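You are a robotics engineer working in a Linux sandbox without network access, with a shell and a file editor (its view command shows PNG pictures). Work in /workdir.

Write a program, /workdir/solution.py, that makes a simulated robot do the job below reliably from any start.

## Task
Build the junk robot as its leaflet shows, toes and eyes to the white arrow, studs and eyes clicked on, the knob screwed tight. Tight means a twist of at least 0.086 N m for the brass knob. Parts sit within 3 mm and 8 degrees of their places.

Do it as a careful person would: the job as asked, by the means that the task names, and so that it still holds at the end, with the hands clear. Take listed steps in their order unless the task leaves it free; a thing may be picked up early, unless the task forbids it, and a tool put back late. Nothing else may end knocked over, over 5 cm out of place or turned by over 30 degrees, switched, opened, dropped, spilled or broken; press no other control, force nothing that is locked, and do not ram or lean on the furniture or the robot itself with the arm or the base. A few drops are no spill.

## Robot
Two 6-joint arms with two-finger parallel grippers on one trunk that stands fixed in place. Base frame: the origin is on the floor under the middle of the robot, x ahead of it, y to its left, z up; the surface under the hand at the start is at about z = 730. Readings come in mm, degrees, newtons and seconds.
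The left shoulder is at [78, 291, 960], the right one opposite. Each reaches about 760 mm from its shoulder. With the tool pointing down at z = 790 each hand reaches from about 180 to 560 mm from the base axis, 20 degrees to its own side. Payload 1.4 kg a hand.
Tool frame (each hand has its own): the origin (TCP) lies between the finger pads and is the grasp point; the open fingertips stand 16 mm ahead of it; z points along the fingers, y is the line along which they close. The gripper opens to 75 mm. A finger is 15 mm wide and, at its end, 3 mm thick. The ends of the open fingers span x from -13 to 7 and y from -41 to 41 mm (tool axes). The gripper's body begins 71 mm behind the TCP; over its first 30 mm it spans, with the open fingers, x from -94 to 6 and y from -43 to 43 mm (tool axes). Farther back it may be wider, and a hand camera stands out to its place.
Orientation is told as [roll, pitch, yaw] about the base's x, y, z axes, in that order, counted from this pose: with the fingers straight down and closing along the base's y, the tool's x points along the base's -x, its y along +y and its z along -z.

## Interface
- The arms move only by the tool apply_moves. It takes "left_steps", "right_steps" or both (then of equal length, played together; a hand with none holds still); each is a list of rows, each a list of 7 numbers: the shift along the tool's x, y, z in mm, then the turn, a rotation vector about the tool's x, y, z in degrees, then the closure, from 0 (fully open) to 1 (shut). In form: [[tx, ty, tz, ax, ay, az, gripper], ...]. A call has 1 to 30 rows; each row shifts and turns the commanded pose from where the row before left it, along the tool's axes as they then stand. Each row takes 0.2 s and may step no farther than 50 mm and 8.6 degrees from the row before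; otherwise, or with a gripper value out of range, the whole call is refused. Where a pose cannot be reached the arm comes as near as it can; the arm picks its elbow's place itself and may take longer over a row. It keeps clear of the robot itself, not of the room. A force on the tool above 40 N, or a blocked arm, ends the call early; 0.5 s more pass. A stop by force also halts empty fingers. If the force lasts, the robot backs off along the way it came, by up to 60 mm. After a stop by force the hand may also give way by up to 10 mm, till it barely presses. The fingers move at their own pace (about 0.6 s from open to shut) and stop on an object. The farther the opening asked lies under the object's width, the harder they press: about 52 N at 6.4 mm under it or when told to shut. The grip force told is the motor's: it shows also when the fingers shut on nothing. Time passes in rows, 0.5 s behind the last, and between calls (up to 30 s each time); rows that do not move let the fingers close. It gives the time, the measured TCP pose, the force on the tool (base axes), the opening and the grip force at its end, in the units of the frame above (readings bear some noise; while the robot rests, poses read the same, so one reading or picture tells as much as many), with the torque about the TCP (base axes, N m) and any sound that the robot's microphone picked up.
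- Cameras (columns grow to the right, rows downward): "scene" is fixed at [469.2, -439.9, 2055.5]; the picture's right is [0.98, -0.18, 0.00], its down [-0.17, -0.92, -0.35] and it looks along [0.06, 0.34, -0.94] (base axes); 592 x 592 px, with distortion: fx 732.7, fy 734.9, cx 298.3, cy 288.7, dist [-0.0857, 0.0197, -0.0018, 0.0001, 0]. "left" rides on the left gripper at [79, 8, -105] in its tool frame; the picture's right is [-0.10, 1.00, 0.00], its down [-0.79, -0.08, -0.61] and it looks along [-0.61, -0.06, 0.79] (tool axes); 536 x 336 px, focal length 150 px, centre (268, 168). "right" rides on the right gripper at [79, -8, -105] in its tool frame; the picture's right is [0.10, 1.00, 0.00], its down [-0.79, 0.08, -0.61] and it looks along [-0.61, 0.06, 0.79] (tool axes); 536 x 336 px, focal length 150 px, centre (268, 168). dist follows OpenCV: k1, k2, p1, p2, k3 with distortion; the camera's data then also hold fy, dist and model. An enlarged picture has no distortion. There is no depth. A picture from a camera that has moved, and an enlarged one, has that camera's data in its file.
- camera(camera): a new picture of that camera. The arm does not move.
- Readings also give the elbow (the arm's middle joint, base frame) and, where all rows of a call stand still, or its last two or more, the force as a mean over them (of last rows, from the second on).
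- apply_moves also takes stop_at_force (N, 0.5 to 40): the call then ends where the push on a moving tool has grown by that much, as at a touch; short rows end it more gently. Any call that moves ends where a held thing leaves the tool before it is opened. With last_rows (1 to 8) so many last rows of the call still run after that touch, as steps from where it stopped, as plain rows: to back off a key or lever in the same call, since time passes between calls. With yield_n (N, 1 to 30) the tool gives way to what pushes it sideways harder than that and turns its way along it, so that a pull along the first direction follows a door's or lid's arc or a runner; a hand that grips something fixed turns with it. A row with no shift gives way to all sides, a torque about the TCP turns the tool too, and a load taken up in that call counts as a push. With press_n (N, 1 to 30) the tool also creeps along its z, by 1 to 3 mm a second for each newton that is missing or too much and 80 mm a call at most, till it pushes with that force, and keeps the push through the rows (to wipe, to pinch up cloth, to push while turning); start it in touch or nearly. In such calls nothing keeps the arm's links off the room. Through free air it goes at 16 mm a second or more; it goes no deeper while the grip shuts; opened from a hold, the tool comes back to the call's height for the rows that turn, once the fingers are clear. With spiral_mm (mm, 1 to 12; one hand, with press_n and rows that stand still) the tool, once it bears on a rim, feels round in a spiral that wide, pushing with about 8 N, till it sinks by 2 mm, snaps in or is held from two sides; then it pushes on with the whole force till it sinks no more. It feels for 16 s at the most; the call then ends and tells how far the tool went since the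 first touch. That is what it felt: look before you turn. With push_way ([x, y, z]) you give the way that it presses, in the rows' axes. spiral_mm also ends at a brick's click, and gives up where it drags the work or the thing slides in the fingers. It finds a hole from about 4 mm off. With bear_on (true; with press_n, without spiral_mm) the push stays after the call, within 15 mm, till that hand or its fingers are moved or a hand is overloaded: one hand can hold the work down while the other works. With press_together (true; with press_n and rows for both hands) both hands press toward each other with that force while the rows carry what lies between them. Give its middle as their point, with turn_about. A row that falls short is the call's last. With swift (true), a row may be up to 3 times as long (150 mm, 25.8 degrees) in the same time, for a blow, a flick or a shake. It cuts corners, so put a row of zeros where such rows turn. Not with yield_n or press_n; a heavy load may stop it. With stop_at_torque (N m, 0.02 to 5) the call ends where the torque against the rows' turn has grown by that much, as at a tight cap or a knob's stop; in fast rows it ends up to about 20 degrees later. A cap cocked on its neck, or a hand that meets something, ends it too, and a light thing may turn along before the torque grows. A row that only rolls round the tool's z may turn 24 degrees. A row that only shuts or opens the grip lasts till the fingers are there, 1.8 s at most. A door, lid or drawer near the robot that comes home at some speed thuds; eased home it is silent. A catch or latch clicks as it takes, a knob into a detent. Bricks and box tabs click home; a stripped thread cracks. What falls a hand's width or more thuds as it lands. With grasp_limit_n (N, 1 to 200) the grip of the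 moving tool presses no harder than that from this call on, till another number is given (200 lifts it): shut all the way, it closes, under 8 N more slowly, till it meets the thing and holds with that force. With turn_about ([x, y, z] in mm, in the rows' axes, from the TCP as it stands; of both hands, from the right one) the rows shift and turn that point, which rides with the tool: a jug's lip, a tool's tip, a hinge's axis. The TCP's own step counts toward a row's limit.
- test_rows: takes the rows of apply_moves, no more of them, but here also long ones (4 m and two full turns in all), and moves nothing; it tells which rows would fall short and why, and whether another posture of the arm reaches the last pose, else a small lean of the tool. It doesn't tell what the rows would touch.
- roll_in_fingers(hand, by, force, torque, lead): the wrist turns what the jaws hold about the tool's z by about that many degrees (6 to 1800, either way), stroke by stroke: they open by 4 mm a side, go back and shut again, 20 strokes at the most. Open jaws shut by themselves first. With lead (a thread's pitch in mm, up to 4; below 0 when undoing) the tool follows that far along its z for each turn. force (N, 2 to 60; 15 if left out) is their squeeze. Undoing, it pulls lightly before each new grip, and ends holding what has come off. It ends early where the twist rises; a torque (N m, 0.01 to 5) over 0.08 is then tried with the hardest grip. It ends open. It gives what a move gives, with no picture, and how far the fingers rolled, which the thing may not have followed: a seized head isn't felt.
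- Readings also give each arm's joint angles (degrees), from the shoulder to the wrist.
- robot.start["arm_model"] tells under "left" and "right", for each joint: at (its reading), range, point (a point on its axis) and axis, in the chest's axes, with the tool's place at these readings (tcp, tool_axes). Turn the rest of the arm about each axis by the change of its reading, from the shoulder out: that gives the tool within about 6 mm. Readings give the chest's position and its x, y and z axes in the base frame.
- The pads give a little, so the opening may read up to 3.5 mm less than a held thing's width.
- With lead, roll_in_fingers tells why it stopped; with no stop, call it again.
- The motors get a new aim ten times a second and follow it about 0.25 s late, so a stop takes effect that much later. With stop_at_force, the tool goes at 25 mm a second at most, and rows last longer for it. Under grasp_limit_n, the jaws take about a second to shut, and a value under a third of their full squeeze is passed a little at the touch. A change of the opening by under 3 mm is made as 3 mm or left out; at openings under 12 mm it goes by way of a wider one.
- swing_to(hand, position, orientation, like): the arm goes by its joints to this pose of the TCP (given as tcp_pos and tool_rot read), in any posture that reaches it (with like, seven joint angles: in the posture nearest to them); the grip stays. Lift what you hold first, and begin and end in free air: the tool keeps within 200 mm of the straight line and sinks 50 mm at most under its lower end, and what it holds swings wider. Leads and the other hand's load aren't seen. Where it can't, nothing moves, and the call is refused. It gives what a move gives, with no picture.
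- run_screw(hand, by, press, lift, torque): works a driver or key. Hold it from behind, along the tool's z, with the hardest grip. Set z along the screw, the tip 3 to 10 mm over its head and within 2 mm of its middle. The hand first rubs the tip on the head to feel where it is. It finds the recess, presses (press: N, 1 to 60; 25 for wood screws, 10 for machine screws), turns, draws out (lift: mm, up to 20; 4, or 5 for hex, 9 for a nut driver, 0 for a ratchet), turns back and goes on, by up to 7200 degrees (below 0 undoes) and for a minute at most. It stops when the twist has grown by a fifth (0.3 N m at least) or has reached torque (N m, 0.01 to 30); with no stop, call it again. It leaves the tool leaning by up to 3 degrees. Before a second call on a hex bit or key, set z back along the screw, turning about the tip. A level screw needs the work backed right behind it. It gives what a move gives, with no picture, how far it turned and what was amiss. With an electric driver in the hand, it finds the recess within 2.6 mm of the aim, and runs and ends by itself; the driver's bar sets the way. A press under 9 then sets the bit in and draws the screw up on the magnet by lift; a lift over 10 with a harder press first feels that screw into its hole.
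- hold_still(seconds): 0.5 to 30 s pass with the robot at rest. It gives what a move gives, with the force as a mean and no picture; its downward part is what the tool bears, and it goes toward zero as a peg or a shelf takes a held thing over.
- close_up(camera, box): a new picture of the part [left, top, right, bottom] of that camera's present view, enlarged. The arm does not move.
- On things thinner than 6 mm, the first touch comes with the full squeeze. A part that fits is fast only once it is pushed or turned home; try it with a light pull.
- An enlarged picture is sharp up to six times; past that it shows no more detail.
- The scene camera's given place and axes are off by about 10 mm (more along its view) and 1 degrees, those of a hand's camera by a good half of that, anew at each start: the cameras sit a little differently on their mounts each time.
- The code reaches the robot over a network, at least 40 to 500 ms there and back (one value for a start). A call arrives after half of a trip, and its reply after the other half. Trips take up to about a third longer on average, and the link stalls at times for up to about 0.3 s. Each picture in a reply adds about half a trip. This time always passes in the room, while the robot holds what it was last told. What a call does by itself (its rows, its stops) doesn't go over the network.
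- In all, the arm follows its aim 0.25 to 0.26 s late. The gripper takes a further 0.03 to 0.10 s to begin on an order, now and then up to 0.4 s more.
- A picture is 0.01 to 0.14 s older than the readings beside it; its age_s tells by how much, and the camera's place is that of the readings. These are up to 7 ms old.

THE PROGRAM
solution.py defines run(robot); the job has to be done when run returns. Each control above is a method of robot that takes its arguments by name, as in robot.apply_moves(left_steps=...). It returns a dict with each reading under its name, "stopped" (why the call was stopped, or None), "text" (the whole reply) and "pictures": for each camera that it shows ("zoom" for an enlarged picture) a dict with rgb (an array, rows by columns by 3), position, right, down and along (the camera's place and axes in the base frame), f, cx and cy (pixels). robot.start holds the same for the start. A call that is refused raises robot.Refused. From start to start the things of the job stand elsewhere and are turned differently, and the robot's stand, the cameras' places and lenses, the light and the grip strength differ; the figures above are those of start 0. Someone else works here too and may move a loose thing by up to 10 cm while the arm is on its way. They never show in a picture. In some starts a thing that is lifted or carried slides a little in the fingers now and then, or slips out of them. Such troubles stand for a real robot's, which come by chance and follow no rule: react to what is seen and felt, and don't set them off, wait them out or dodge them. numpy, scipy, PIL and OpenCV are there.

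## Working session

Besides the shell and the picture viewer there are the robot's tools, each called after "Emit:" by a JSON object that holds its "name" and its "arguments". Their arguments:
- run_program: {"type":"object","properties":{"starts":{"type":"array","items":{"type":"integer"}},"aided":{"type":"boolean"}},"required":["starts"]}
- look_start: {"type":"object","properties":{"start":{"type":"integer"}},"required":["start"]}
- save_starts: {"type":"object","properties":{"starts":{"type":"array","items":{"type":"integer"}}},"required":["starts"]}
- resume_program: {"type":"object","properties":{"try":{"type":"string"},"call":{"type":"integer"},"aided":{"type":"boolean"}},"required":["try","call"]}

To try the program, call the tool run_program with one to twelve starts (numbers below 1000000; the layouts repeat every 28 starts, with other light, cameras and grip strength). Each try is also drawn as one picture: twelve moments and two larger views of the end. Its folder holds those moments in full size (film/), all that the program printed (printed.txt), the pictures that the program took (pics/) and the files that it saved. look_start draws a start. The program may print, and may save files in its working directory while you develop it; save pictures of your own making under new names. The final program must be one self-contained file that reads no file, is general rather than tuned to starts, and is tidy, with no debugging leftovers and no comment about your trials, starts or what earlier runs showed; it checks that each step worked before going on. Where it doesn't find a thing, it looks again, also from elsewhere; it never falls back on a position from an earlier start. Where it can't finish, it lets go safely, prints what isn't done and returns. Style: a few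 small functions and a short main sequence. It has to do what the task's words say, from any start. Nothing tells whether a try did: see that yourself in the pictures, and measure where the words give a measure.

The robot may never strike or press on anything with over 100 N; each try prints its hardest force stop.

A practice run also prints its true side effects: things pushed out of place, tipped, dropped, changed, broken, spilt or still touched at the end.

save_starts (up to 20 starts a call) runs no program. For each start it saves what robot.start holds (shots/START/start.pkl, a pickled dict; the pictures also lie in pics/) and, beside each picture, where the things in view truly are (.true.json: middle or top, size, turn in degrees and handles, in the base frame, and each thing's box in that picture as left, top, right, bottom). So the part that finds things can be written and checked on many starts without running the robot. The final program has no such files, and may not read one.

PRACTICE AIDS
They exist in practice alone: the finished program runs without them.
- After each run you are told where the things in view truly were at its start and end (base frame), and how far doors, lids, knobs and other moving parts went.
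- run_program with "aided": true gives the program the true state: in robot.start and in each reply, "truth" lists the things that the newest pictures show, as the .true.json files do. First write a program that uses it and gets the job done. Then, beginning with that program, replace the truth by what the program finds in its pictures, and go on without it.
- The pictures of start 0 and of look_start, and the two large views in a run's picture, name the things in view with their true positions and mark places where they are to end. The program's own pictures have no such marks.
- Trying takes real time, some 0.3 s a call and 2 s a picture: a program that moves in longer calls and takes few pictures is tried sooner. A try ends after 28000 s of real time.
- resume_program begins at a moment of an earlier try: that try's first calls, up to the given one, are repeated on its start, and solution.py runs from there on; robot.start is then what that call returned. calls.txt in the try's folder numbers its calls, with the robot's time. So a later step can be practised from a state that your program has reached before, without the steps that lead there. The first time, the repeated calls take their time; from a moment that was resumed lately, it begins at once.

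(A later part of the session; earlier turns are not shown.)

```bash
cd /workdir/dev; cat src/9a_plan.py
```

```text
# ---------------------------------------------------------------- choosing grips

FRONT = rot(X * np.pi / 2)


class Seat:
    """Where a part belongs: on which host, at what pose there, and how far its peg stands out from that."""

    def __init__(self, kind, host, place, peg, R=EYE):
        self.kind, self.host, self.local, self.peg = kind, host, pose(R, place), peg
        self.level, self.part, self.fast, self.pressed = R[2, 2] < 0.5, None, False, False
        self.turns = [(pose(rot(Z * spin * DEG)) @ about(kind.centre, Y * flip), 0 if kind.plain else abs(spin) / 140)
                      for spin in range(-kind.swing, kind.swing + 1, 15) for flip in (0, np.pi)[:1 + kind.ends_alike]]

    def at(self, out=0.0):
        """The part's pose when it is so far out along the peg."""
        return self.host.T @ self.local @ shift(Z * out)

    def from_tip(self, part):
        """Where a part's hole is, seen from the tip of the peg."""
        return apply(inv(self.at(self.peg)), part.T[:3, 3])


class Grip:
    """One way for an arm to take a part: the tool's pose in the part's frame, and the width there."""

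    def __init__(self, arm, local, width):
        self.arm, self.local, self.width = arm, local, width


def tool_on(point, bearing, lean):
    """The tool's pose, in a part's frame, for taking it at a point."""
    R = rot(Z * (bearing + 90) * DEG) @ rot(-Y * lean * DEG) @ DOWN
    return pose(R, point - R @ [3 * -R[2, 0] - 0.5, 0, 11 if point[2] < 15 else 6])


@cache
def catalogue(kind):
    """All grips on a kind of part: tool poses, widths, and a number shared by those that differ only by its symmetry."""
    def closes_freely(T):
        return clearance(fingers(T, width + 1) + [Body(HAND, T)], part, 1) > 0 and clearance(fingers(T, width + 8), part, 3) > 2.2

    entries, part = [], [Body(kind, np.eye(4))]
    for point, width, bearings, *tilt in kind.grips:
        tilt = about(np.array(point), Y * sum(tilt) * DEG)
        for bearing in [0] if bearings is ALL_ROUND else np.r_[bearings, np.add(bearings, 180)]:
            for lean in np.arange(-180, 180, 7.5):
                tools = (tilt @ shift(Z * up) @ tool_on(point, bearing, lean) for up in np.arange(0, 4, 0.7))
                tool = next(filter(closes_freely, tools), None)
                spins = () if tool is None else np.arange(0, 360, 15) * DEG if bearings is ALL_ROUND else [0]
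                entries += [(pose(rot(Z * spin)) @ tool, width, len(entries) + n * (not kind.plain))
                            for n, spin in enumerate(spins)]
    return [np.array(column) for column in zip(*entries)]


class Chances:
    """What each grip of the catalogue costs each arm on a part that lies at T, leaving aside what is around it."""

    def __init__(self, cell, kind, T):
        self.arms, self.T, (self.tools, self.widths, _) = cell.arms, T, catalogue(kind)
        upward = T[2] @ self.tools
        i = np.flatnonzero((abs(upward[:, 1]) < 0.55) & (upward[:, 2] < -0.45))
        tools, spans = T @ self.tools[i], np.ones((len(i), 1, 3))
        spans[:, 0, 1] = self.widths[i] / 2 + 7
        tips = box((-7, 6), (-1, 1), (16,)) * spans @ tools[:, :3, :3].swapaxes(1, 2) + tools[:, None, :3, 3]
        self.lifts, self.costs = np.zeros(len(upward)), np.full((2, len(upward)), np.inf, np.float32)
        self.lifts[i] = lifts = (ground(cell, tips) + 1.8 - tips[..., 2]).max(1, initial=0)
        tools[:, 2, 3] += lifts
        for costs, arm in zip(self.costs, cell.arms):
            costs[i] = (0.7 * arm.strain(tools) + 0.3 * arm.strain(shift(Z * 25) @ tools)
                        + 1.2 * (1 + tools[:, 2, 2]) + abs(tools[:, 2, 1]) + np.where(lifts < 5, 0.1 * lifts, np.inf))
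        self.costs = (self.costs + 0.3 * (self.widths != self.widths[0])).ravel()

    def grip(self, n):
        side, n = divmod(n, len(self.tools))
        return Grip(self.arms[side], shift(self.T[2, :3] * self.lifts[n]) @ self.tools[n], self.widths[n])

    def ranked(self):
        return [(self.costs[n], self.grip(n)) for n in np.argsort(self.costs)[:np.isfinite(self.costs).sum()]]


def room(cell, grip, T, part, spare):
    """The clearance of an arm that has a part at T between its fingers, with spare mm of opening."""
    bodies = grip.arm.bodies(grip.arm.solve(T @ grip.local), grip.width + spare, False)
    return clearance(bodies, cell.obstacles(grip.arm, part), 9)


def crowding(cell, grip, T, part):
    """How unwelcome a grip is for what lies around it."""
    gaps = []
    for height in (0, 8, 25):
        gaps.append(room(cell, grip, shift(Z * height) @ T, part, 12))
        if gaps[-1] < len(gaps):
            return np.inf
    return 0.15 * (9 - gaps[1])


def seat_costs(arm, tools, seat):
    """What it costs an arm to seat a part with each of its turns and each of these grips, leaving aside what is around."""
    turns, extra = map(np.array, zip(*seat.turns))
    tip, tools = seat.at(seat.peg + 12), turns[:, None] @ tools
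    askew = np.arcsin(unit(tip[:3, 3] - arm.shoulder) @ tip[:3, 2])
    strains = arm.strain(tip @ tools.reshape(-1, 4, 4)).reshape(tools.shape[:2])
    return strains + 2 * (1 + tools[..., 2, 2]) ** 2 + 4 * askew ** 2 + extra[:, None] + norm(tools[..., :2, 3]) ** 2 / 1000


def mountings(cell, grip, part, seat):
    """The cheapest way to seat a part held so: cost, the part's turn on the seat, and how far out it is let go."""
    best, costs = (np.inf, None, None), seat_costs(grip.arm, grip.local, seat)[:, 0]
    fall = np.clip(seat.peg - 20, 0, 40)
    for n in np.argsort(costs):
        if costs[n] >= min(best[0], 5):
            break
        turn, reached, least = seat.turns[n][0], np.inf, np.inf
        for out in [*np.linspace(seat.peg + 12, 6, int(seat.peg / 15) + 2), 0]:
            T = seat.at(out) @ turn
            if leeway(grip.arm.solve(T @ grip.local)) < 0 or (gap := room(cell, grip, T, part, 6)) < (3 if out and fall else 0.5):
                break
            reached, least = out, min(least, gap) if out else least
        cost = costs[n] + (reached / 30 if fall else 3 * np.exp(-least / 2.5))
        if reached <= fall and cost < best[0]:
            best = cost, turn, reached
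    return best


def awkwardness(cell, part, T):
    """How bad a place is for a part: far from both shoulders, close to the trunk or close to other things."""
    body = Body(part.shape, T)
    far = min(norm((body.centre - arm.shoulder)[:2]) for arm in cell.arms)
    cramped = 30 - clearance([body], cell.resting(part), 30) + 0.4 * max(0, 150 - norm((body.centre - cell.stand.centre)[:2]))
    return max(far - 520, 0) / 30 + max(310 - body.centre[0], 0) / 20 + cramped / 15 + on_edge(cell, body)


def free_places(cell, part, rests=None, most=250):
    """Poses in which a part could be laid on the board, clear of the others; upright, unless other rests are given."""
    kind, places, others = part.shape, [], cell.resting(part)
    rests = rests or [EYE, DOWN][:1 + kind.ends_alike]
    for _ in range(10 * most):
        R = rot(Z * RANDOM.uniform(0, 2 * np.pi)) @ rests[RANDOM.integers(len(rests))]
        spot = apply(cell.board.T, [*RANDOM.uniform(-1, 1, 2) * (BOARD.pieces[0].half[:2] - min(kind.radius, 45) - 8), 0])
        T = pose(R, spot - R @ kind.centre * [1, 1, 0] - Z * (kind.corners @ R[2]).min())
        if norm((spot - cell.stand.centre)[:2]) > 110 and clearance([Body(kind, T)], others) > 14:
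            places.append(T)
        if len(places) == most:
            break
    return places


def cheapest_chain(steps, finish):
    """The cheapest (place, grip) pairs that lead from place 0 to a finish: take, lay down, take, and so on."""
    levels = [finish]
    for _ in range(2 * (len(steps) > 1)):
        levels.append((steps[1:] + (steps[1:] + levels[-1]).min(1)[:, None]).min(0) + 0.8)
    hops = np.argmin([(steps[0] + level).min() for level in levels])
    chain = [(0, np.argmin(steps[0] + levels[hops]))]
    for level in levels[:hops][::-1]:
        place = 1 + np.argmin(steps[1:, chain[-1][1]] + (steps[1:] + level).min(1))
        chain += [(place, chain[-1][1]), (place, np.argmin(steps[place] + level))]
    return chain


def way_to_seat(cell, part, seat, places):
    """The cost of bringing a part to its seat, the first grip, and where that lays it down (None: on the seat)."""
    chances, (tools, _, sorts) = [Chances(cell, part.shape, T) for T in [part.T] + places], catalogue(part.shape)
    steps, sorts = np.float32([c.costs for c in chances]), np.r_[sorts, sorts + len(sorts)]
    finish = np.float32([seat_costs(arm, tools, seat).min(0) for arm in cell.arms]).ravel()
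    best, checked = (9.0, None, None), set()

    def cost():
        return sum(steps[pair] for pair in chain) + 0.4 * (len(chain) - 1) + finish[last]

    for attempt in range(400):
        chain = cheapest_chain(steps, finish)
        last = chain[-1][1]
        if cost() > best[0] - 0.1 - 0.005 * attempt:
            break
        for place, n in set(chain) - checked:
            extra = crowding(cell, chances[place].grip(n), chances[place].T, part)
            steps[place, n] += extra
            steps[place] += min(extra, 0.1) * (place > 0)
        if sorts[last] not in checked:
            finish[sorts == sorts[last]] = mountings(cell, chances[chain[-1][0]].grip(last), part, seat)[0]
        checked |= {*chain, sorts[last]}
        if cost() < best[0]:
            best = cost(), chances[0].grip(chain[0][1]), chances[chain[1][0]].T if len(chain) > 1 else None
    return best


def way_to_right(cell, part):
    """The cost, the grip and the place for laying a toppled part down as upright as may be; from there it settles by itself."""
    kind, tilt = part.shape, part.shape.tilt(part.T)
    turns = [rot(axis * by * DEG) for axis in (Y, X)[:2 - kind.plain] for by in range(-180, 180, 15)]
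    places = free_places(cell, part, [R for R in turns if 55 * DEG < tilt - kind.tilt(R) < 125 * DEG] + [EYE] * int(tilt < 1), 700)
    here, there = Chances(cell, kind, part.T), [Chances(cell, kind, T) for T in places]
    costs = here.costs + [c.costs + 2.5 * kind.tilt(c.T) + awkwardness(cell, part, c.T) / 2 for c in there]
    at_start = cache(lambda n: crowding(cell, here.grip(n), part.T, part))
    for place, n in zip(*np.unravel_index(np.argsort(costs, axis=None)[:min(np.isfinite(costs).sum(), 20000)], costs.shape)):
        if at_start(n) < np.inf and crowding(cell, here.grip(n), shift(Z) @ places[place], part) < np.inf:
            return 3 + kind.tilt(places[place]), here.grip(n), places[place]
    return 9.0, None, None


def next_move(cell, seat):
    """Which part to take, by which grip (None: it has to be brought near first), and where to lay it for a new grip."""
    loose = [part for part in cell.loose(seat.kind) if part.sure]
    if not loose:
        raise Trouble(f"no {seat.kind.name} is in sight")
    plans = [(*way_to_seat(cell, part, seat, []), part) for part in loose]
    for part in loose * int(min(plan[0] - plan[3].regrips for plan in plans) > 2.2):
        plans.append((*way_to_seat(cell, part, seat, free_places(cell, part)), part))
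        if seat.kind.tilt(part.T) > 50 * DEG and min(plan[0] for plan in plans) > 4:
            plans.append((*way_to_right(cell, part), part))
    cost, grip, T, part = min(plans, key=lambda plan: (plan[0], awkwardness(cell, plan[3], plan[3].T)))
    log("  plan", cost)
    return part, grip, T


def way_aside(cell, part, holds, rests=None):
    """The best of these grips (with their costs) for laying a part down in easy reach, and where; or None twice."""
    places = np.array(free_places(cell, part, rests))
    bad = np.array([awkwardness(cell, part, T) + max(T[0, 3] + 60 - cell.stand.T[0, 3], 0) / 150 for T in places])
    bad += angle(places[:, :3, 0], cell.stand.T[:3, 0]) / 2 * (part.shape is HEAD)
    bad += 9 * (norm(places[:, :3, 3] - part.T[:3, 3]) < 80) * (not part.carrier)
    costs = np.array([cost + bad + grip.arm.strain(places @ grip.local) for cost, grip in holds])
    for n in np.argsort(costs, axis=None)[:min(np.isfinite(costs).sum(), 300)]:
        grip, T = holds[n // len(places)][1], places[n % len(places)]
        if crowding(cell, grip, shift(Z * 2 * bool(part.carrier)) @ T, part) < 0.8:
            return grip, T
    return None, None


def free_grips(cell, part, most):
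    """Some grips, with their costs, that take a part where it lies."""
    found = []
    for cost, grip in Chances(cell, part.shape, part.T).ranked():
        cost += crowding(cell, grip, part.T, part) if len(found) < most else np.inf
        found += [(cost, grip)] * int(cost < np.inf)
    return found


def good_pulls(cell, part):
    """Shifts that would slide a part to a better place, with their costs, the best first."""
    now, pulls, others = awkwardness(cell, part, part.T), [], cell.resting(part)
    gap, level = clearance([part], others, 3), ground(cell, apply(part.T, part.shape.corners)).max()
    for _ in range(250):
        pull = rot(Z * RANDOM.uniform(0, 2 * np.pi)) @ X * RANDOM.uniform(20, 130)
        way = [Body(part.shape, shift(step) @ part.T) for step in np.linspace(pull / 8, pull, 8)]
        levels = ground(cell, np.array([body.centre for body in way]))
        beyond = (abs(apply(inv(cell.board.T), way[-1].centre)[:2]) - BOARD.pieces[0].half[:2]).max()
        cost = awkwardness(cell, part, way[-1].T) + norm(pull) / 150 + (levels.min() < level)
        if cost < now - 0.1 and levels.max() <= level and beyond < 45:
            pulls.append((cost + 2 * (clearance(way, others, 3) < gap - 1), pull))
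    return sorted(pulls, key=lambda p: p[0])


def fingertip_on(arm, top, lean):
    """A pose, drawn at random, in which the shut fingers stand on a point and lean by so many degrees."""
    corners, (aside, roll) = box((-6.5, 5.5), (-2.5, 2.5), (16,)), RANDOM.uniform(-1, 1, 2)
    R = rot(Z * (heading(top - arm.shoulder) + 0.4 * aside)) @ rot(-Y * lean * DEG) @ DOWN @ rot(Z * 1.5 * roll)
    return pose(R, top - R @ corners[np.argmin(corners @ R[2])])


def tip_room(cell, arm, T, part):
    """The clearance of an arm whose shut fingers are at T, apart from the part that they touch."""
    q = arm.solve(T)
    return clearance(arm.bodies(q, 0.1), cell.obstacles(arm, part), 10) if leeway(q) > DEG else 0


def best_drag(cell, part):
    """An arm, a tool pose and a shift by which a fingertip, set on a part, draws it to a better place; or None."""
    def free(arm, T):
        return tip_room(cell, arm, T, part) > 3

    skin, starts = apply(part.T, part.shape.skin[:, :3]), []
    for point in apply(part.T, [handle[0] for handle in part.shape.grips]):
        top = np.r_[point[:2], skin[norm((skin - point)[:, :2]) < 6, 2].max()]
        for arm in cell.arms * 150:
            T = fingertip_on(arm, top, np.interp(norm((top - arm.shoulder)[:2]), [400, 740], [0, 64]) + RANDOM.uniform(-10, 10))
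            starts += [(arm, T)] * int(free(arm, T) and free(arm, shift(Z * 22) @ T))
    trials = [(cost + arm.strain(T) + arm.strain(shift(pull) @ T), arm, T, pull)
              for cost, pull in good_pulls(cell, part)[:40] for arm, T in starts]
    for _, arm, T, pull in sorted(trials, key=lambda t: t[0]):
        if all(free(arm, shift(step) @ T) for step in np.linspace(pull, pull / 5, 5)):
            return arm, T, pull
    return None


def handy_grips(cell, kind):
    """The usual grips on a kind of part that can take it somewhere on the bare board."""
    spots = RANDOM.uniform(-1, 1, (150, 3)) * [220, 135, 0]
    chances = [Chances(cell, kind, cell.board.T @ pose(rot(Z * RANDOM.uniform(0, 2 * np.pi)), spot)) for spot in spots]
    costs, (_, widths, sorts), grips = np.array([c.costs for c in chances]), catalogue(kind), {}
    for n in np.argsort(costs.min(0))[:(costs.min(0) < 1.2).sum()]:
        place, sort = chances[costs[:, n].argmin()], (n // len(sorts), sorts[n % len(sorts)])
        grip = place.grip(n)
        if sort not in grips and grip.width == widths[0]:
            if clearance(grip.arm.hand(place.T @ grip.local, grip.width), cell.fixed, 1) >= 1:
                grips[sort] = grip
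    return list(grips.values())


def best_turn(cell, seat):
    """By how much to turn the stand so that an arm works well at a seat."""
    stand, start, best = cell.stand, cell.stand.T, (np.inf, 0)
    grips, senses = handy_grips(cell, seat.kind), {-1, 0, 1}
    for turn in sorted(np.arange(-260, 270, 10) * DEG, key=abs):
        stand.T, bother = start @ pose(rot(Z * turn)), 0.4 * (turn != 0) + 0.25 * abs(turn)
        if bother + 0.4 > best[0] or turn and len(free_grips(cell, stand, 2)) < 2:
            senses.discard(np.sign(turn))
        if np.sign(turn) in senses:
            grips.sort(key=lambda grip: seat_costs(grip.arm, grip.local, seat).min())
            costs = sorted(min(mountings(cell, grip, None, seat)[0], 4) for grip in grips[:12])
            best = min(best, (bother + np.mean(costs[:4]), turn))
    stand.T = start
    log("  best turn", best[0], best[1] / DEG)
    return best[1]


def free_turn(cell, grip, part, wanted):
    """How much of a wanted turn about its own axis a grip can give a part."""
    start, reached = part.T, 0
    for turn in np.linspace(0, wanted, int(abs(wanted) / (8 * DEG)) + 2):
        part.T = start @ pose(rot(Z * turn))
        if leeway(grip.arm.solve(part.T @ grip.local)) < 3 * DEG or room(cell, grip, part.T, part, 14) < 2.5:
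            break
        reached = turn
    part.T = start
    return reached


def turning_grip(cell, part, wanted):
    """The grip that turns a part most of the wanted way, and how far that is."""
    trials = [(cost + 3 * abs(wanted - turn), grip, turn) for cost, grip in Chances(cell, part.shape, part.T).ranked()
              if (turn := free_turn(cell, grip, part, wanted))]
    if not trials:
        raise Trouble(f"no grip turns the {part.shape.name}")
    return min(trials, key=lambda t: t[0])[1:]


def viewpoint(cell, arm, point, across, screens, work=()):
    """The worth of the best posture for seeing a point, square to a direction (None: from above), and that posture."""
    spots, obstacles = point + 7 * np.vstack([EYE, -EYE[:2], 0 * X]), [*cell.obstacles(arm), *work]
    best = -np.inf, None
    for n in range(1500):
        if n > 300 and best[1] is not None:
            break
        bearing = heading(point - arm.shoulder) + RANDOM.uniform(-1.2, 1.2)
        aside = rot(Z * bearing) @ Y * RANDOM.uniform(-90, 90)
        q = aiming(arm, point + aside, RANDOM.uniform(150, 300), bearing, RANDOM.uniform(-10, 95) * DEG,
                   RANDOM.uniform(5, 35) * DEG) if n else arm.q
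        camera = arm.tool(q) @ arm.mount
        if n and leeway(q) < 0 or min(arm.tool(q)[2, 3], camera[2, 3]) < BOARD_LEVEL + (65 if n else 55):
            continue
        sight = point - camera[:3, 3]
        square = -unit(sight)[2] if across is None else np.sin(angle(sight, across))
        worth = min(square, 0.85) - norm(sight) / 400 - (0.2 + 0.15 * arm.strain(arm.tool(q)) if n else 0)
        if worth + 1 > best[0] and angle(sight, camera[:3, 2]) < 40 * DEG:
            worth += visible(camera[:3, 3], spots, screens + arm.bodies(q)).mean()
            if worth > best[0] and clearance(arm.bodies(q), obstacles, 20) >= (20 if n else 13):
                best = worth, q
    return best


def watching(cell, worker, postures, point):
    """The posture in which the other arm's camera sees, from another side, a point that an arm works at."""
    own = point - (worker.tool(postures[0]) @ worker.mount)[:3, 3]
    work, screens = [b for q in postures for b in worker.whole(q)], cell.resting() + worker.bodies(postures[0], laden=False)
    q = viewpoint(cell, cell.other(worker), point, own, screens, work)[1]
    if q is None:
        raise Trouble("no place from which to watch")
    return q
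```

```bash
cd /workdir/dev; cat src/9b_skill.py
```

```text
# ---------------------------------------------------------------- handling parts

SLIPS = [(), (-3, 0), (3, 0), (-7, 0), (7, 0), (0, -12), (0, 12), (0, -24), (0, 24)]


def locate_hand(cell, arm, point):
    """Correct an arm's pose, and that of the work, on what its camera sees around a point."""
    view, marks = arm.camera.view(point, 130), [cell.board] + cell.resting()
    play = {part: doubt for part, doubt in ((cell.stand, flat(0.5, 1)), (cell.head, flat(0.01, 3))) if part in cell.built()}
    fit([view], marks, {arm.camera: spread(1.2, 0.3)} | play, cell.screens(), (8, 4, 3))
    arm.believe_camera()
    snap("hand", cell, [view], marks)
    notice_changes(cell, view)


def look_at(cell, point, radius, part=None, earlier=()):
    """A picture of a place by the hand that sees it best, from another side than an earlier one. Its camera is a copy."""
    across = point - earlier[0].camera.T[:3, 3] if earlier else part.T[:3, 2] if part and part.carrier else None
    screens = cell.resting(part) + [cell.board]
    choices = [(*viewpoint(cell, arm, point, across, screens + other.bodies(), other.whole()), arm)
               for arm, other in (cell.arms, cell.arms[::-1])]
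    _, q, arm = max(choices, key=lambda c: c[0])
    if q is None:
        raise Blocked("a part lies where no hand can look at it")
    travel(cell, arm, q)
    locate_hand(cell, arm, point)
    view = arm.camera.view(point, radius)
    view.camera = copy(view.camera)
    return view


def identify(cell, views, guess):
    """The score and the posed kind of part that best explain what two pictures show where a guess lies."""
    def refined(body):
        second = copy(views[1])
        second.camera = copy(second.camera)
        for doubt, reaches in ((1, (30, 10, 5)), (0.5, (8, 4, 3))):
            free = {body: doubt * spread(2, 120 / body.shape.radius), second.camera: doubt * spread(0.7, 0.1)}
            score = fit([views[0], second], [body], free, screens, reaches)[0]
        return score * (0.6 + 0.4 * colour_match([views[0], second], body, screens)), body

    screens = cell.resting() + [cell.board]
    alike = [k for k in dict.fromkeys(p.shape for p in cell.parts if not p.carrier) if 0.6 < k.radius / guess.shape.radius < 1.6]
    rivals = [body for _, body in proposals(cell, views[0], alike, screens) if overlap(body, guess)]
    trials = [refined(body) for body in rivals + [copy(guess)]]
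    for attempt in range(50):
        trials.sort(key=lambda t: -t[0])
        if trials[0][0] > 0.7 - 0.006 * attempt:
            break
        body = copy(trials[RANDOM.integers(min(3, len(trials)))][1])
        flip = [0 * X, X, Y, Z][attempt % 4] * np.pi
        body.T = body.T @ about(body.shape.centre, flip) @ about(body.shape.centre, RANDOM.normal(0, 0.25, 3))
        trials.append(refined(body))
    log("  tried", attempt, [(b.shape.name[-4:], round(float(s), 2), int(angle(b.T[:3, 2], Z) / DEG)) for s, b in trials[:12:2]])
    return max(trials, key=lambda t: t[0])


def examine(cell, part):
    """Look at a part from two sides to settle how it lies, and whether it is what it was taken for."""
    guess, views = Body(part.shape, part.T), []
    for _ in range(2):
        part.T = guess.T
        views.append(look_at(cell, guess.centre, 1.3 * part.shape.radius + 14, part, views))
    part.T = None
    score, body = identify(cell, views, guess)
    log("examined", part.shape.name, score, body.centre, body.centre - guess.centre)
    snap("exam", cell, views, [body])
    if score < 0.36 or body.shape is not part.shape:
        cell.phantoms.append(guess)
    if score >= 0.36:
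        turn_right_way(views, body, cell.resting())
        part = min((p for p in [part, *cell.parts] if p.shape is body.shape and not p.carrier), key=lambda p: (p.T is not None, p.sure))
        part.T, part.sure = levelled(cell, body), True


def levelled(cell, body):
    """A body's pose, laid flat on the ground if it is nearly so."""
    up = body.T[:3, 2] * np.sign(body.T[2, 2])
    T = about(body.centre, np.cross(up, Z)) @ body.T
    points = apply(T, body.shape.corners)
    drop = (ground(cell, points) - points[:, 2]).max()
    return shift(Z * drop) @ T if angle(up, Z) < 3.5 * DEG and abs(drop) < 4 else body.T


def look_round(cell, wanted):
    """Bring what is known of the loose parts up to date, searching with the hands while a wanted kind is missing."""
    park(cell)
    view, cell.phantoms = survey(cell), []
    notice_changes(cell, view)
    spots = [[x, y, 0] for y in (-110, 70, -200) for x in (-240, -80, 80, 240)]
    for spot in apply(cell.board.T, spots + RANDOM.uniform(-30, 30, (12, 3)) * [1, 1, 0]):
        for _ in range(4):
            recognise(cell, view)
            for part in cell.loose():
                if part.T is not None and not part.sure:
                    with suppress(Blocked):
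                        examine(cell, part)
        cell.changed = False
        if not any(p.T is None and p.shape in wanted for p in cell.parts):
            return
        view = look_at(cell, spot, 110)


def measure(cell, arm, part, doubt):
    """Correct a resting part's pose, and the hand's own, on the hand's picture of it."""
    if part.T is None:
        raise Trouble(f"the {part.shape.name} has been moved")
    before, turn, bodies = part.T, doubt * min(50 / part.shape.radius, 2), [part]
    free = {part: flat(doubt, turn) if abs(part.T[2, 2]) > 0.9999 else spread(doubt, turn), arm.camera: spread(0.5, 0.15)}
    if part.carrier:
        free = {part: spread_in(part.T, [0.1, 0.1, 0.7], [0.1, 0.1, 0.01 if part.shape.plain else turn]),
                arm.camera: spread(1.2, 0.3)}
    if part.rides(cell.stand):
        bodies += cell.built(part)
    view = arm.camera.view(part.centre + 40 * Z * (part is cell.stand), part.shape.radius + 10 + 15 * (len(bodies) > 1))
    score = fit([view], bodies, free, cell.screens(), (int(doubt * min(14, 500 / part.shape.radius)) + 4, 6, 3))[0]
    arm.believe_camera()
    log("  sees", score, colour_match([view], part, cell.screens()), twist(before, part.T) / spread(1, 1))
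    snap("see", cell, [view], bodies)
    if score < 0.33:
        part.T, part.sure = before, False
        raise Trouble(f"the {part.shape.name} does not lie as expected")
    if part in cell.loose() and turn_right_way([view], part, cell.screens()):
        raise Trouble(f"the {part.shape.name} lies the other way round")


def reach_for(cell, grip, part):
    """Bring the open fingers round a part."""
    arm = grip.arm
    spare = next((s for s in (24, 18) if room(cell, grip, part.T, None, s + 4) > 1), 12)
    arm.opening = arm.gap = min(grip.width + spare, 75)
    travel(cell, arm, arm.solve(shift(Z * 25) @ part.T @ grip.local))
    locate_hand(cell, arm, part.centre)
    for height, doubt in ((7, 2.0), (0, 0.7)):
        measure(cell, arm, part, doubt)
        arm.go(shift(Z * height) @ part.T @ grip.local, 10, free=height > 0)
    arm.trim(part.T @ grip.local, [Z * 12], Z, 1.2, 0.9)


def pick(cell, grip, part):
    """Take hold of a part."""
    arm = grip.arm
    reach_for(cell, grip, part)
    arm.grip(0, grasp_limit_n=FIRM)
    log("  gap", arm.gap, grip.width, arm.force)
    if abs(arm.gap - grip.width) > 4.5:
        raise Trouble(f"the {part.shape.name} is not between the fingers")
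    arm.held, arm.clicks = part, 0
    part.attach(arm.camera)
    part.T = shift(-arm.T[:3, 1] * (arm.hold @ grip.local)[1, 3]) @ part.T


def check_hold(cell, arm):
    """Measure how the part sits in the fingers."""
    def attempt(slip):
        part.T, doubt = slipped(arm, *slip), 2 if slip else 1
        score = fit([view], [part], {part: slipping(arm, doubt)}, cell.screens(), (20 * doubt, 8 * doubt, 6, 3))[0]
        return score - norm(np.array(slip)) / 400

    part, before = arm.held, arm.held.local
    view = arm.camera.view(part.centre, part.shape.radius + 10)
    score = keep_best([part], attempt, SLIPS, 0.5)
    log("  hold", score, twist(arm.mount @ before, arm.hold) / spread(1, 1))
    snap("hold", cell, [view], [part])
    if score < 0.25 or arm.gap < 2:
        part.local = before
        raise Trouble(f"the {part.shape.name} has slipped")


def slipped(arm, depth=0, swing=0):
    """The held part's pose had it moved as the hand's own camera hardly shows: along its sight, or round between the pads."""
    T = about(apply(arm.T, 11 * Z), arm.T[:3, 1] * swing * DEG) @ arm.held.T
    return shift(depth * unit(T[:3, 3] - arm.camera.T[:3, 3])) @ T


def slipping(arm, doubt):
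    """The spread of a held part's pose: between the pads it slides and swings more easily than across them."""
    return spread_in(arm.T, [1.5, 0.7, 1.5], np.array([2, 3, 2]) * min(1, 40 / arm.held.shape.radius)) * doubt ** 2


def lift(cell, grip, part):
    log("take", part.shape.name, grip.arm.side, "lean", angle(grip.local[:3, 2], -Z) / DEG * np.sign(-grip.local[2, 0]), part.centre)
    pick(cell, grip, part)
    grip.arm.go(shift(Z * 25) @ grip.arm.T, 12)
    check_hold(cell, grip.arm)
    grip.local = inv(grip.arm.hold)


def let_go(cell, arm, carrier=None):
    """Open the fingers as far as there is room."""
    part, gap = arm.held, arm.gap
    part.attach(carrier)
    arm.held = None
    if part is cell.stand:
        part.T = pose(rot(Z * heading(part.T[:, 0])), [*part.T[:2, 3], cell.board.T[2, 3]])
    arm.grip(next((gap + s for s in (18, 12) if clearance(fingers(arm.T, gap + s + 3), cell.resting(part)) > 0), gap + 8))


def withdraw(cell, arm):
    """Draw a hand back into the open."""
    way = escape(arm, arm.q, cell.obstacles(arm) + cell.other(arm).whole())[1:]
    if way:
        arm.glide(way, 10)


def lay_down(cell, arm, T):
    part = arm.held
    travel(cell, arm, arm.solve(shift(Z * 18) @ T @ inv(arm.hold)))
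    locate_hand(cell, arm, part.centre)
    with suppress(Trouble):
        check_hold(cell, arm)
    arm.go(shift(-Z) @ T @ inv(arm.hold), 7, free=False)
    log("  laid", twist(T, part.T) / spread(1, 1), arm.force)
    let_go(cell, arm)
    part.T, part.regrips = shift((part.centre - apply(T, part.shape.centre)) * [1, 1, 0]) @ T, part.regrips + 1
    withdraw(cell, arm)
    if abs(T[2, 2]) > 0.9999:
        measure(cell, arm, part, 2.0)
    else:
        part.sure, cell.changed = False, True


def hover(cell, arm, part, T):
    """Bring the shut fingers to just over a pose in which they stand on a part. Returns that pose, newly measured."""
    arm.opening = arm.gap = 1.0
    travel(cell, arm, arm.solve(shift(Z * 22) @ T))
    before = part.T
    locate_hand(cell, arm, part.centre)
    measure(cell, arm, part, 2.0)
    T = shift(apply(part.T @ inv(before), T[:3, 3]) - T[:3, 3]) @ T
    arm.go(shift(Z * 7) @ T, 8)
    if part.carrier:
        with suppress(Trouble):
            measure(cell, arm, part, 1.0)
    arm.trim(shift(Z * 7) @ T, [Z * 16], Z, 1.2, 6)
    return T


def drag(cell, part, arm, start, pull):
    """Draw a part along under a fingertip, then look where it has got to."""
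    log("drag", part.shape.name, arm.side, start[:3, 3], pull, arm.solve(start) / DEG)
    start = shift(Z * -14) @ hover(cell, arm, part, start)
    arm.go(start, 8, free=False)
    arm.glide([arm.solve(shift(step) @ start) for step in np.linspace(0, pull, 6)], 8, False)
    arm.go(shift(Z * 45) @ arm.T, 12)
    part.T = None
    look_round(cell, [part.shape])


def move_aside(cell, part):
    """Pick a part up and lay it down in easy reach, upright or else as it lies. Returns whether that can be done."""
    holds = free_grips(cell, part, 12)
    for rests in (None, [part.T[:3, :3]]) if holds else ():
        grip, place = way_aside(cell, part, holds, rests)
        if grip:
            lift(cell, grip, part)
            lay_down(cell, grip.arm, place)
            return True
    return False


def bring_near(cell, part):
    """Do one thing that makes a part easier to take: move it, drag it, or clear a neighbour away."""
    if part.regrips < 6 and move_aside(cell, part):
        return
    if way := best_drag(cell, part):
        return drag(cell, part, *way)
    neighbours = sorted(cell.loose(), key=lambda p: norm(p.centre - part.centre) - p.shape.radius)
    if not any(move_aside(cell, p) for p in neighbours[:4] if p is not part and p.sure and p.regrips < 3):
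        raise Trouble(f"the {part.shape.name} is out of reach")


def gather(cell):
    """Bring near those parts that would be out of reach behind the finished robot."""
    for _ in range(10):
        cell.fixed.append(Body(TOWER, cell.stand.T))
        hidden = [p for p in cell.loose() if p is not cell.tin and p.sure and len(free_grips(cell, p, 2)) < 2]
        cell.fixed.pop()
        if not hidden:
            return
        bring_near(cell, min(hidden, key=lambda p: (not free_grips(cell, p, 1), awkwardness(cell, p, p.T))))


def turn_stand(cell, wanted):
    """Slide the stand round on the spot, by the lid of the tin."""
    stand = cell.stand
    for _ in range(6):
        if abs(wanted) < 7 * DEG:
            return
        grip, turn = turning_grip(cell, stand, wanted)
        log("turn stand", grip.arm.side, turn / DEG, wanted / DEG)
        pick(cell, grip, stand)
        arm, start = grip.arm, stand.T
        arm.circle(start[:3, 3], turn, 12)
        let_go(cell, arm)
        measure(cell, arm, stand, 2.5)
        withdraw(cell, arm)
        wanted -= turn + wrap(heading(stand.T[:, 0]) - heading(start[:, 0]) - turn)
    raise Trouble("the stand does not turn")
```

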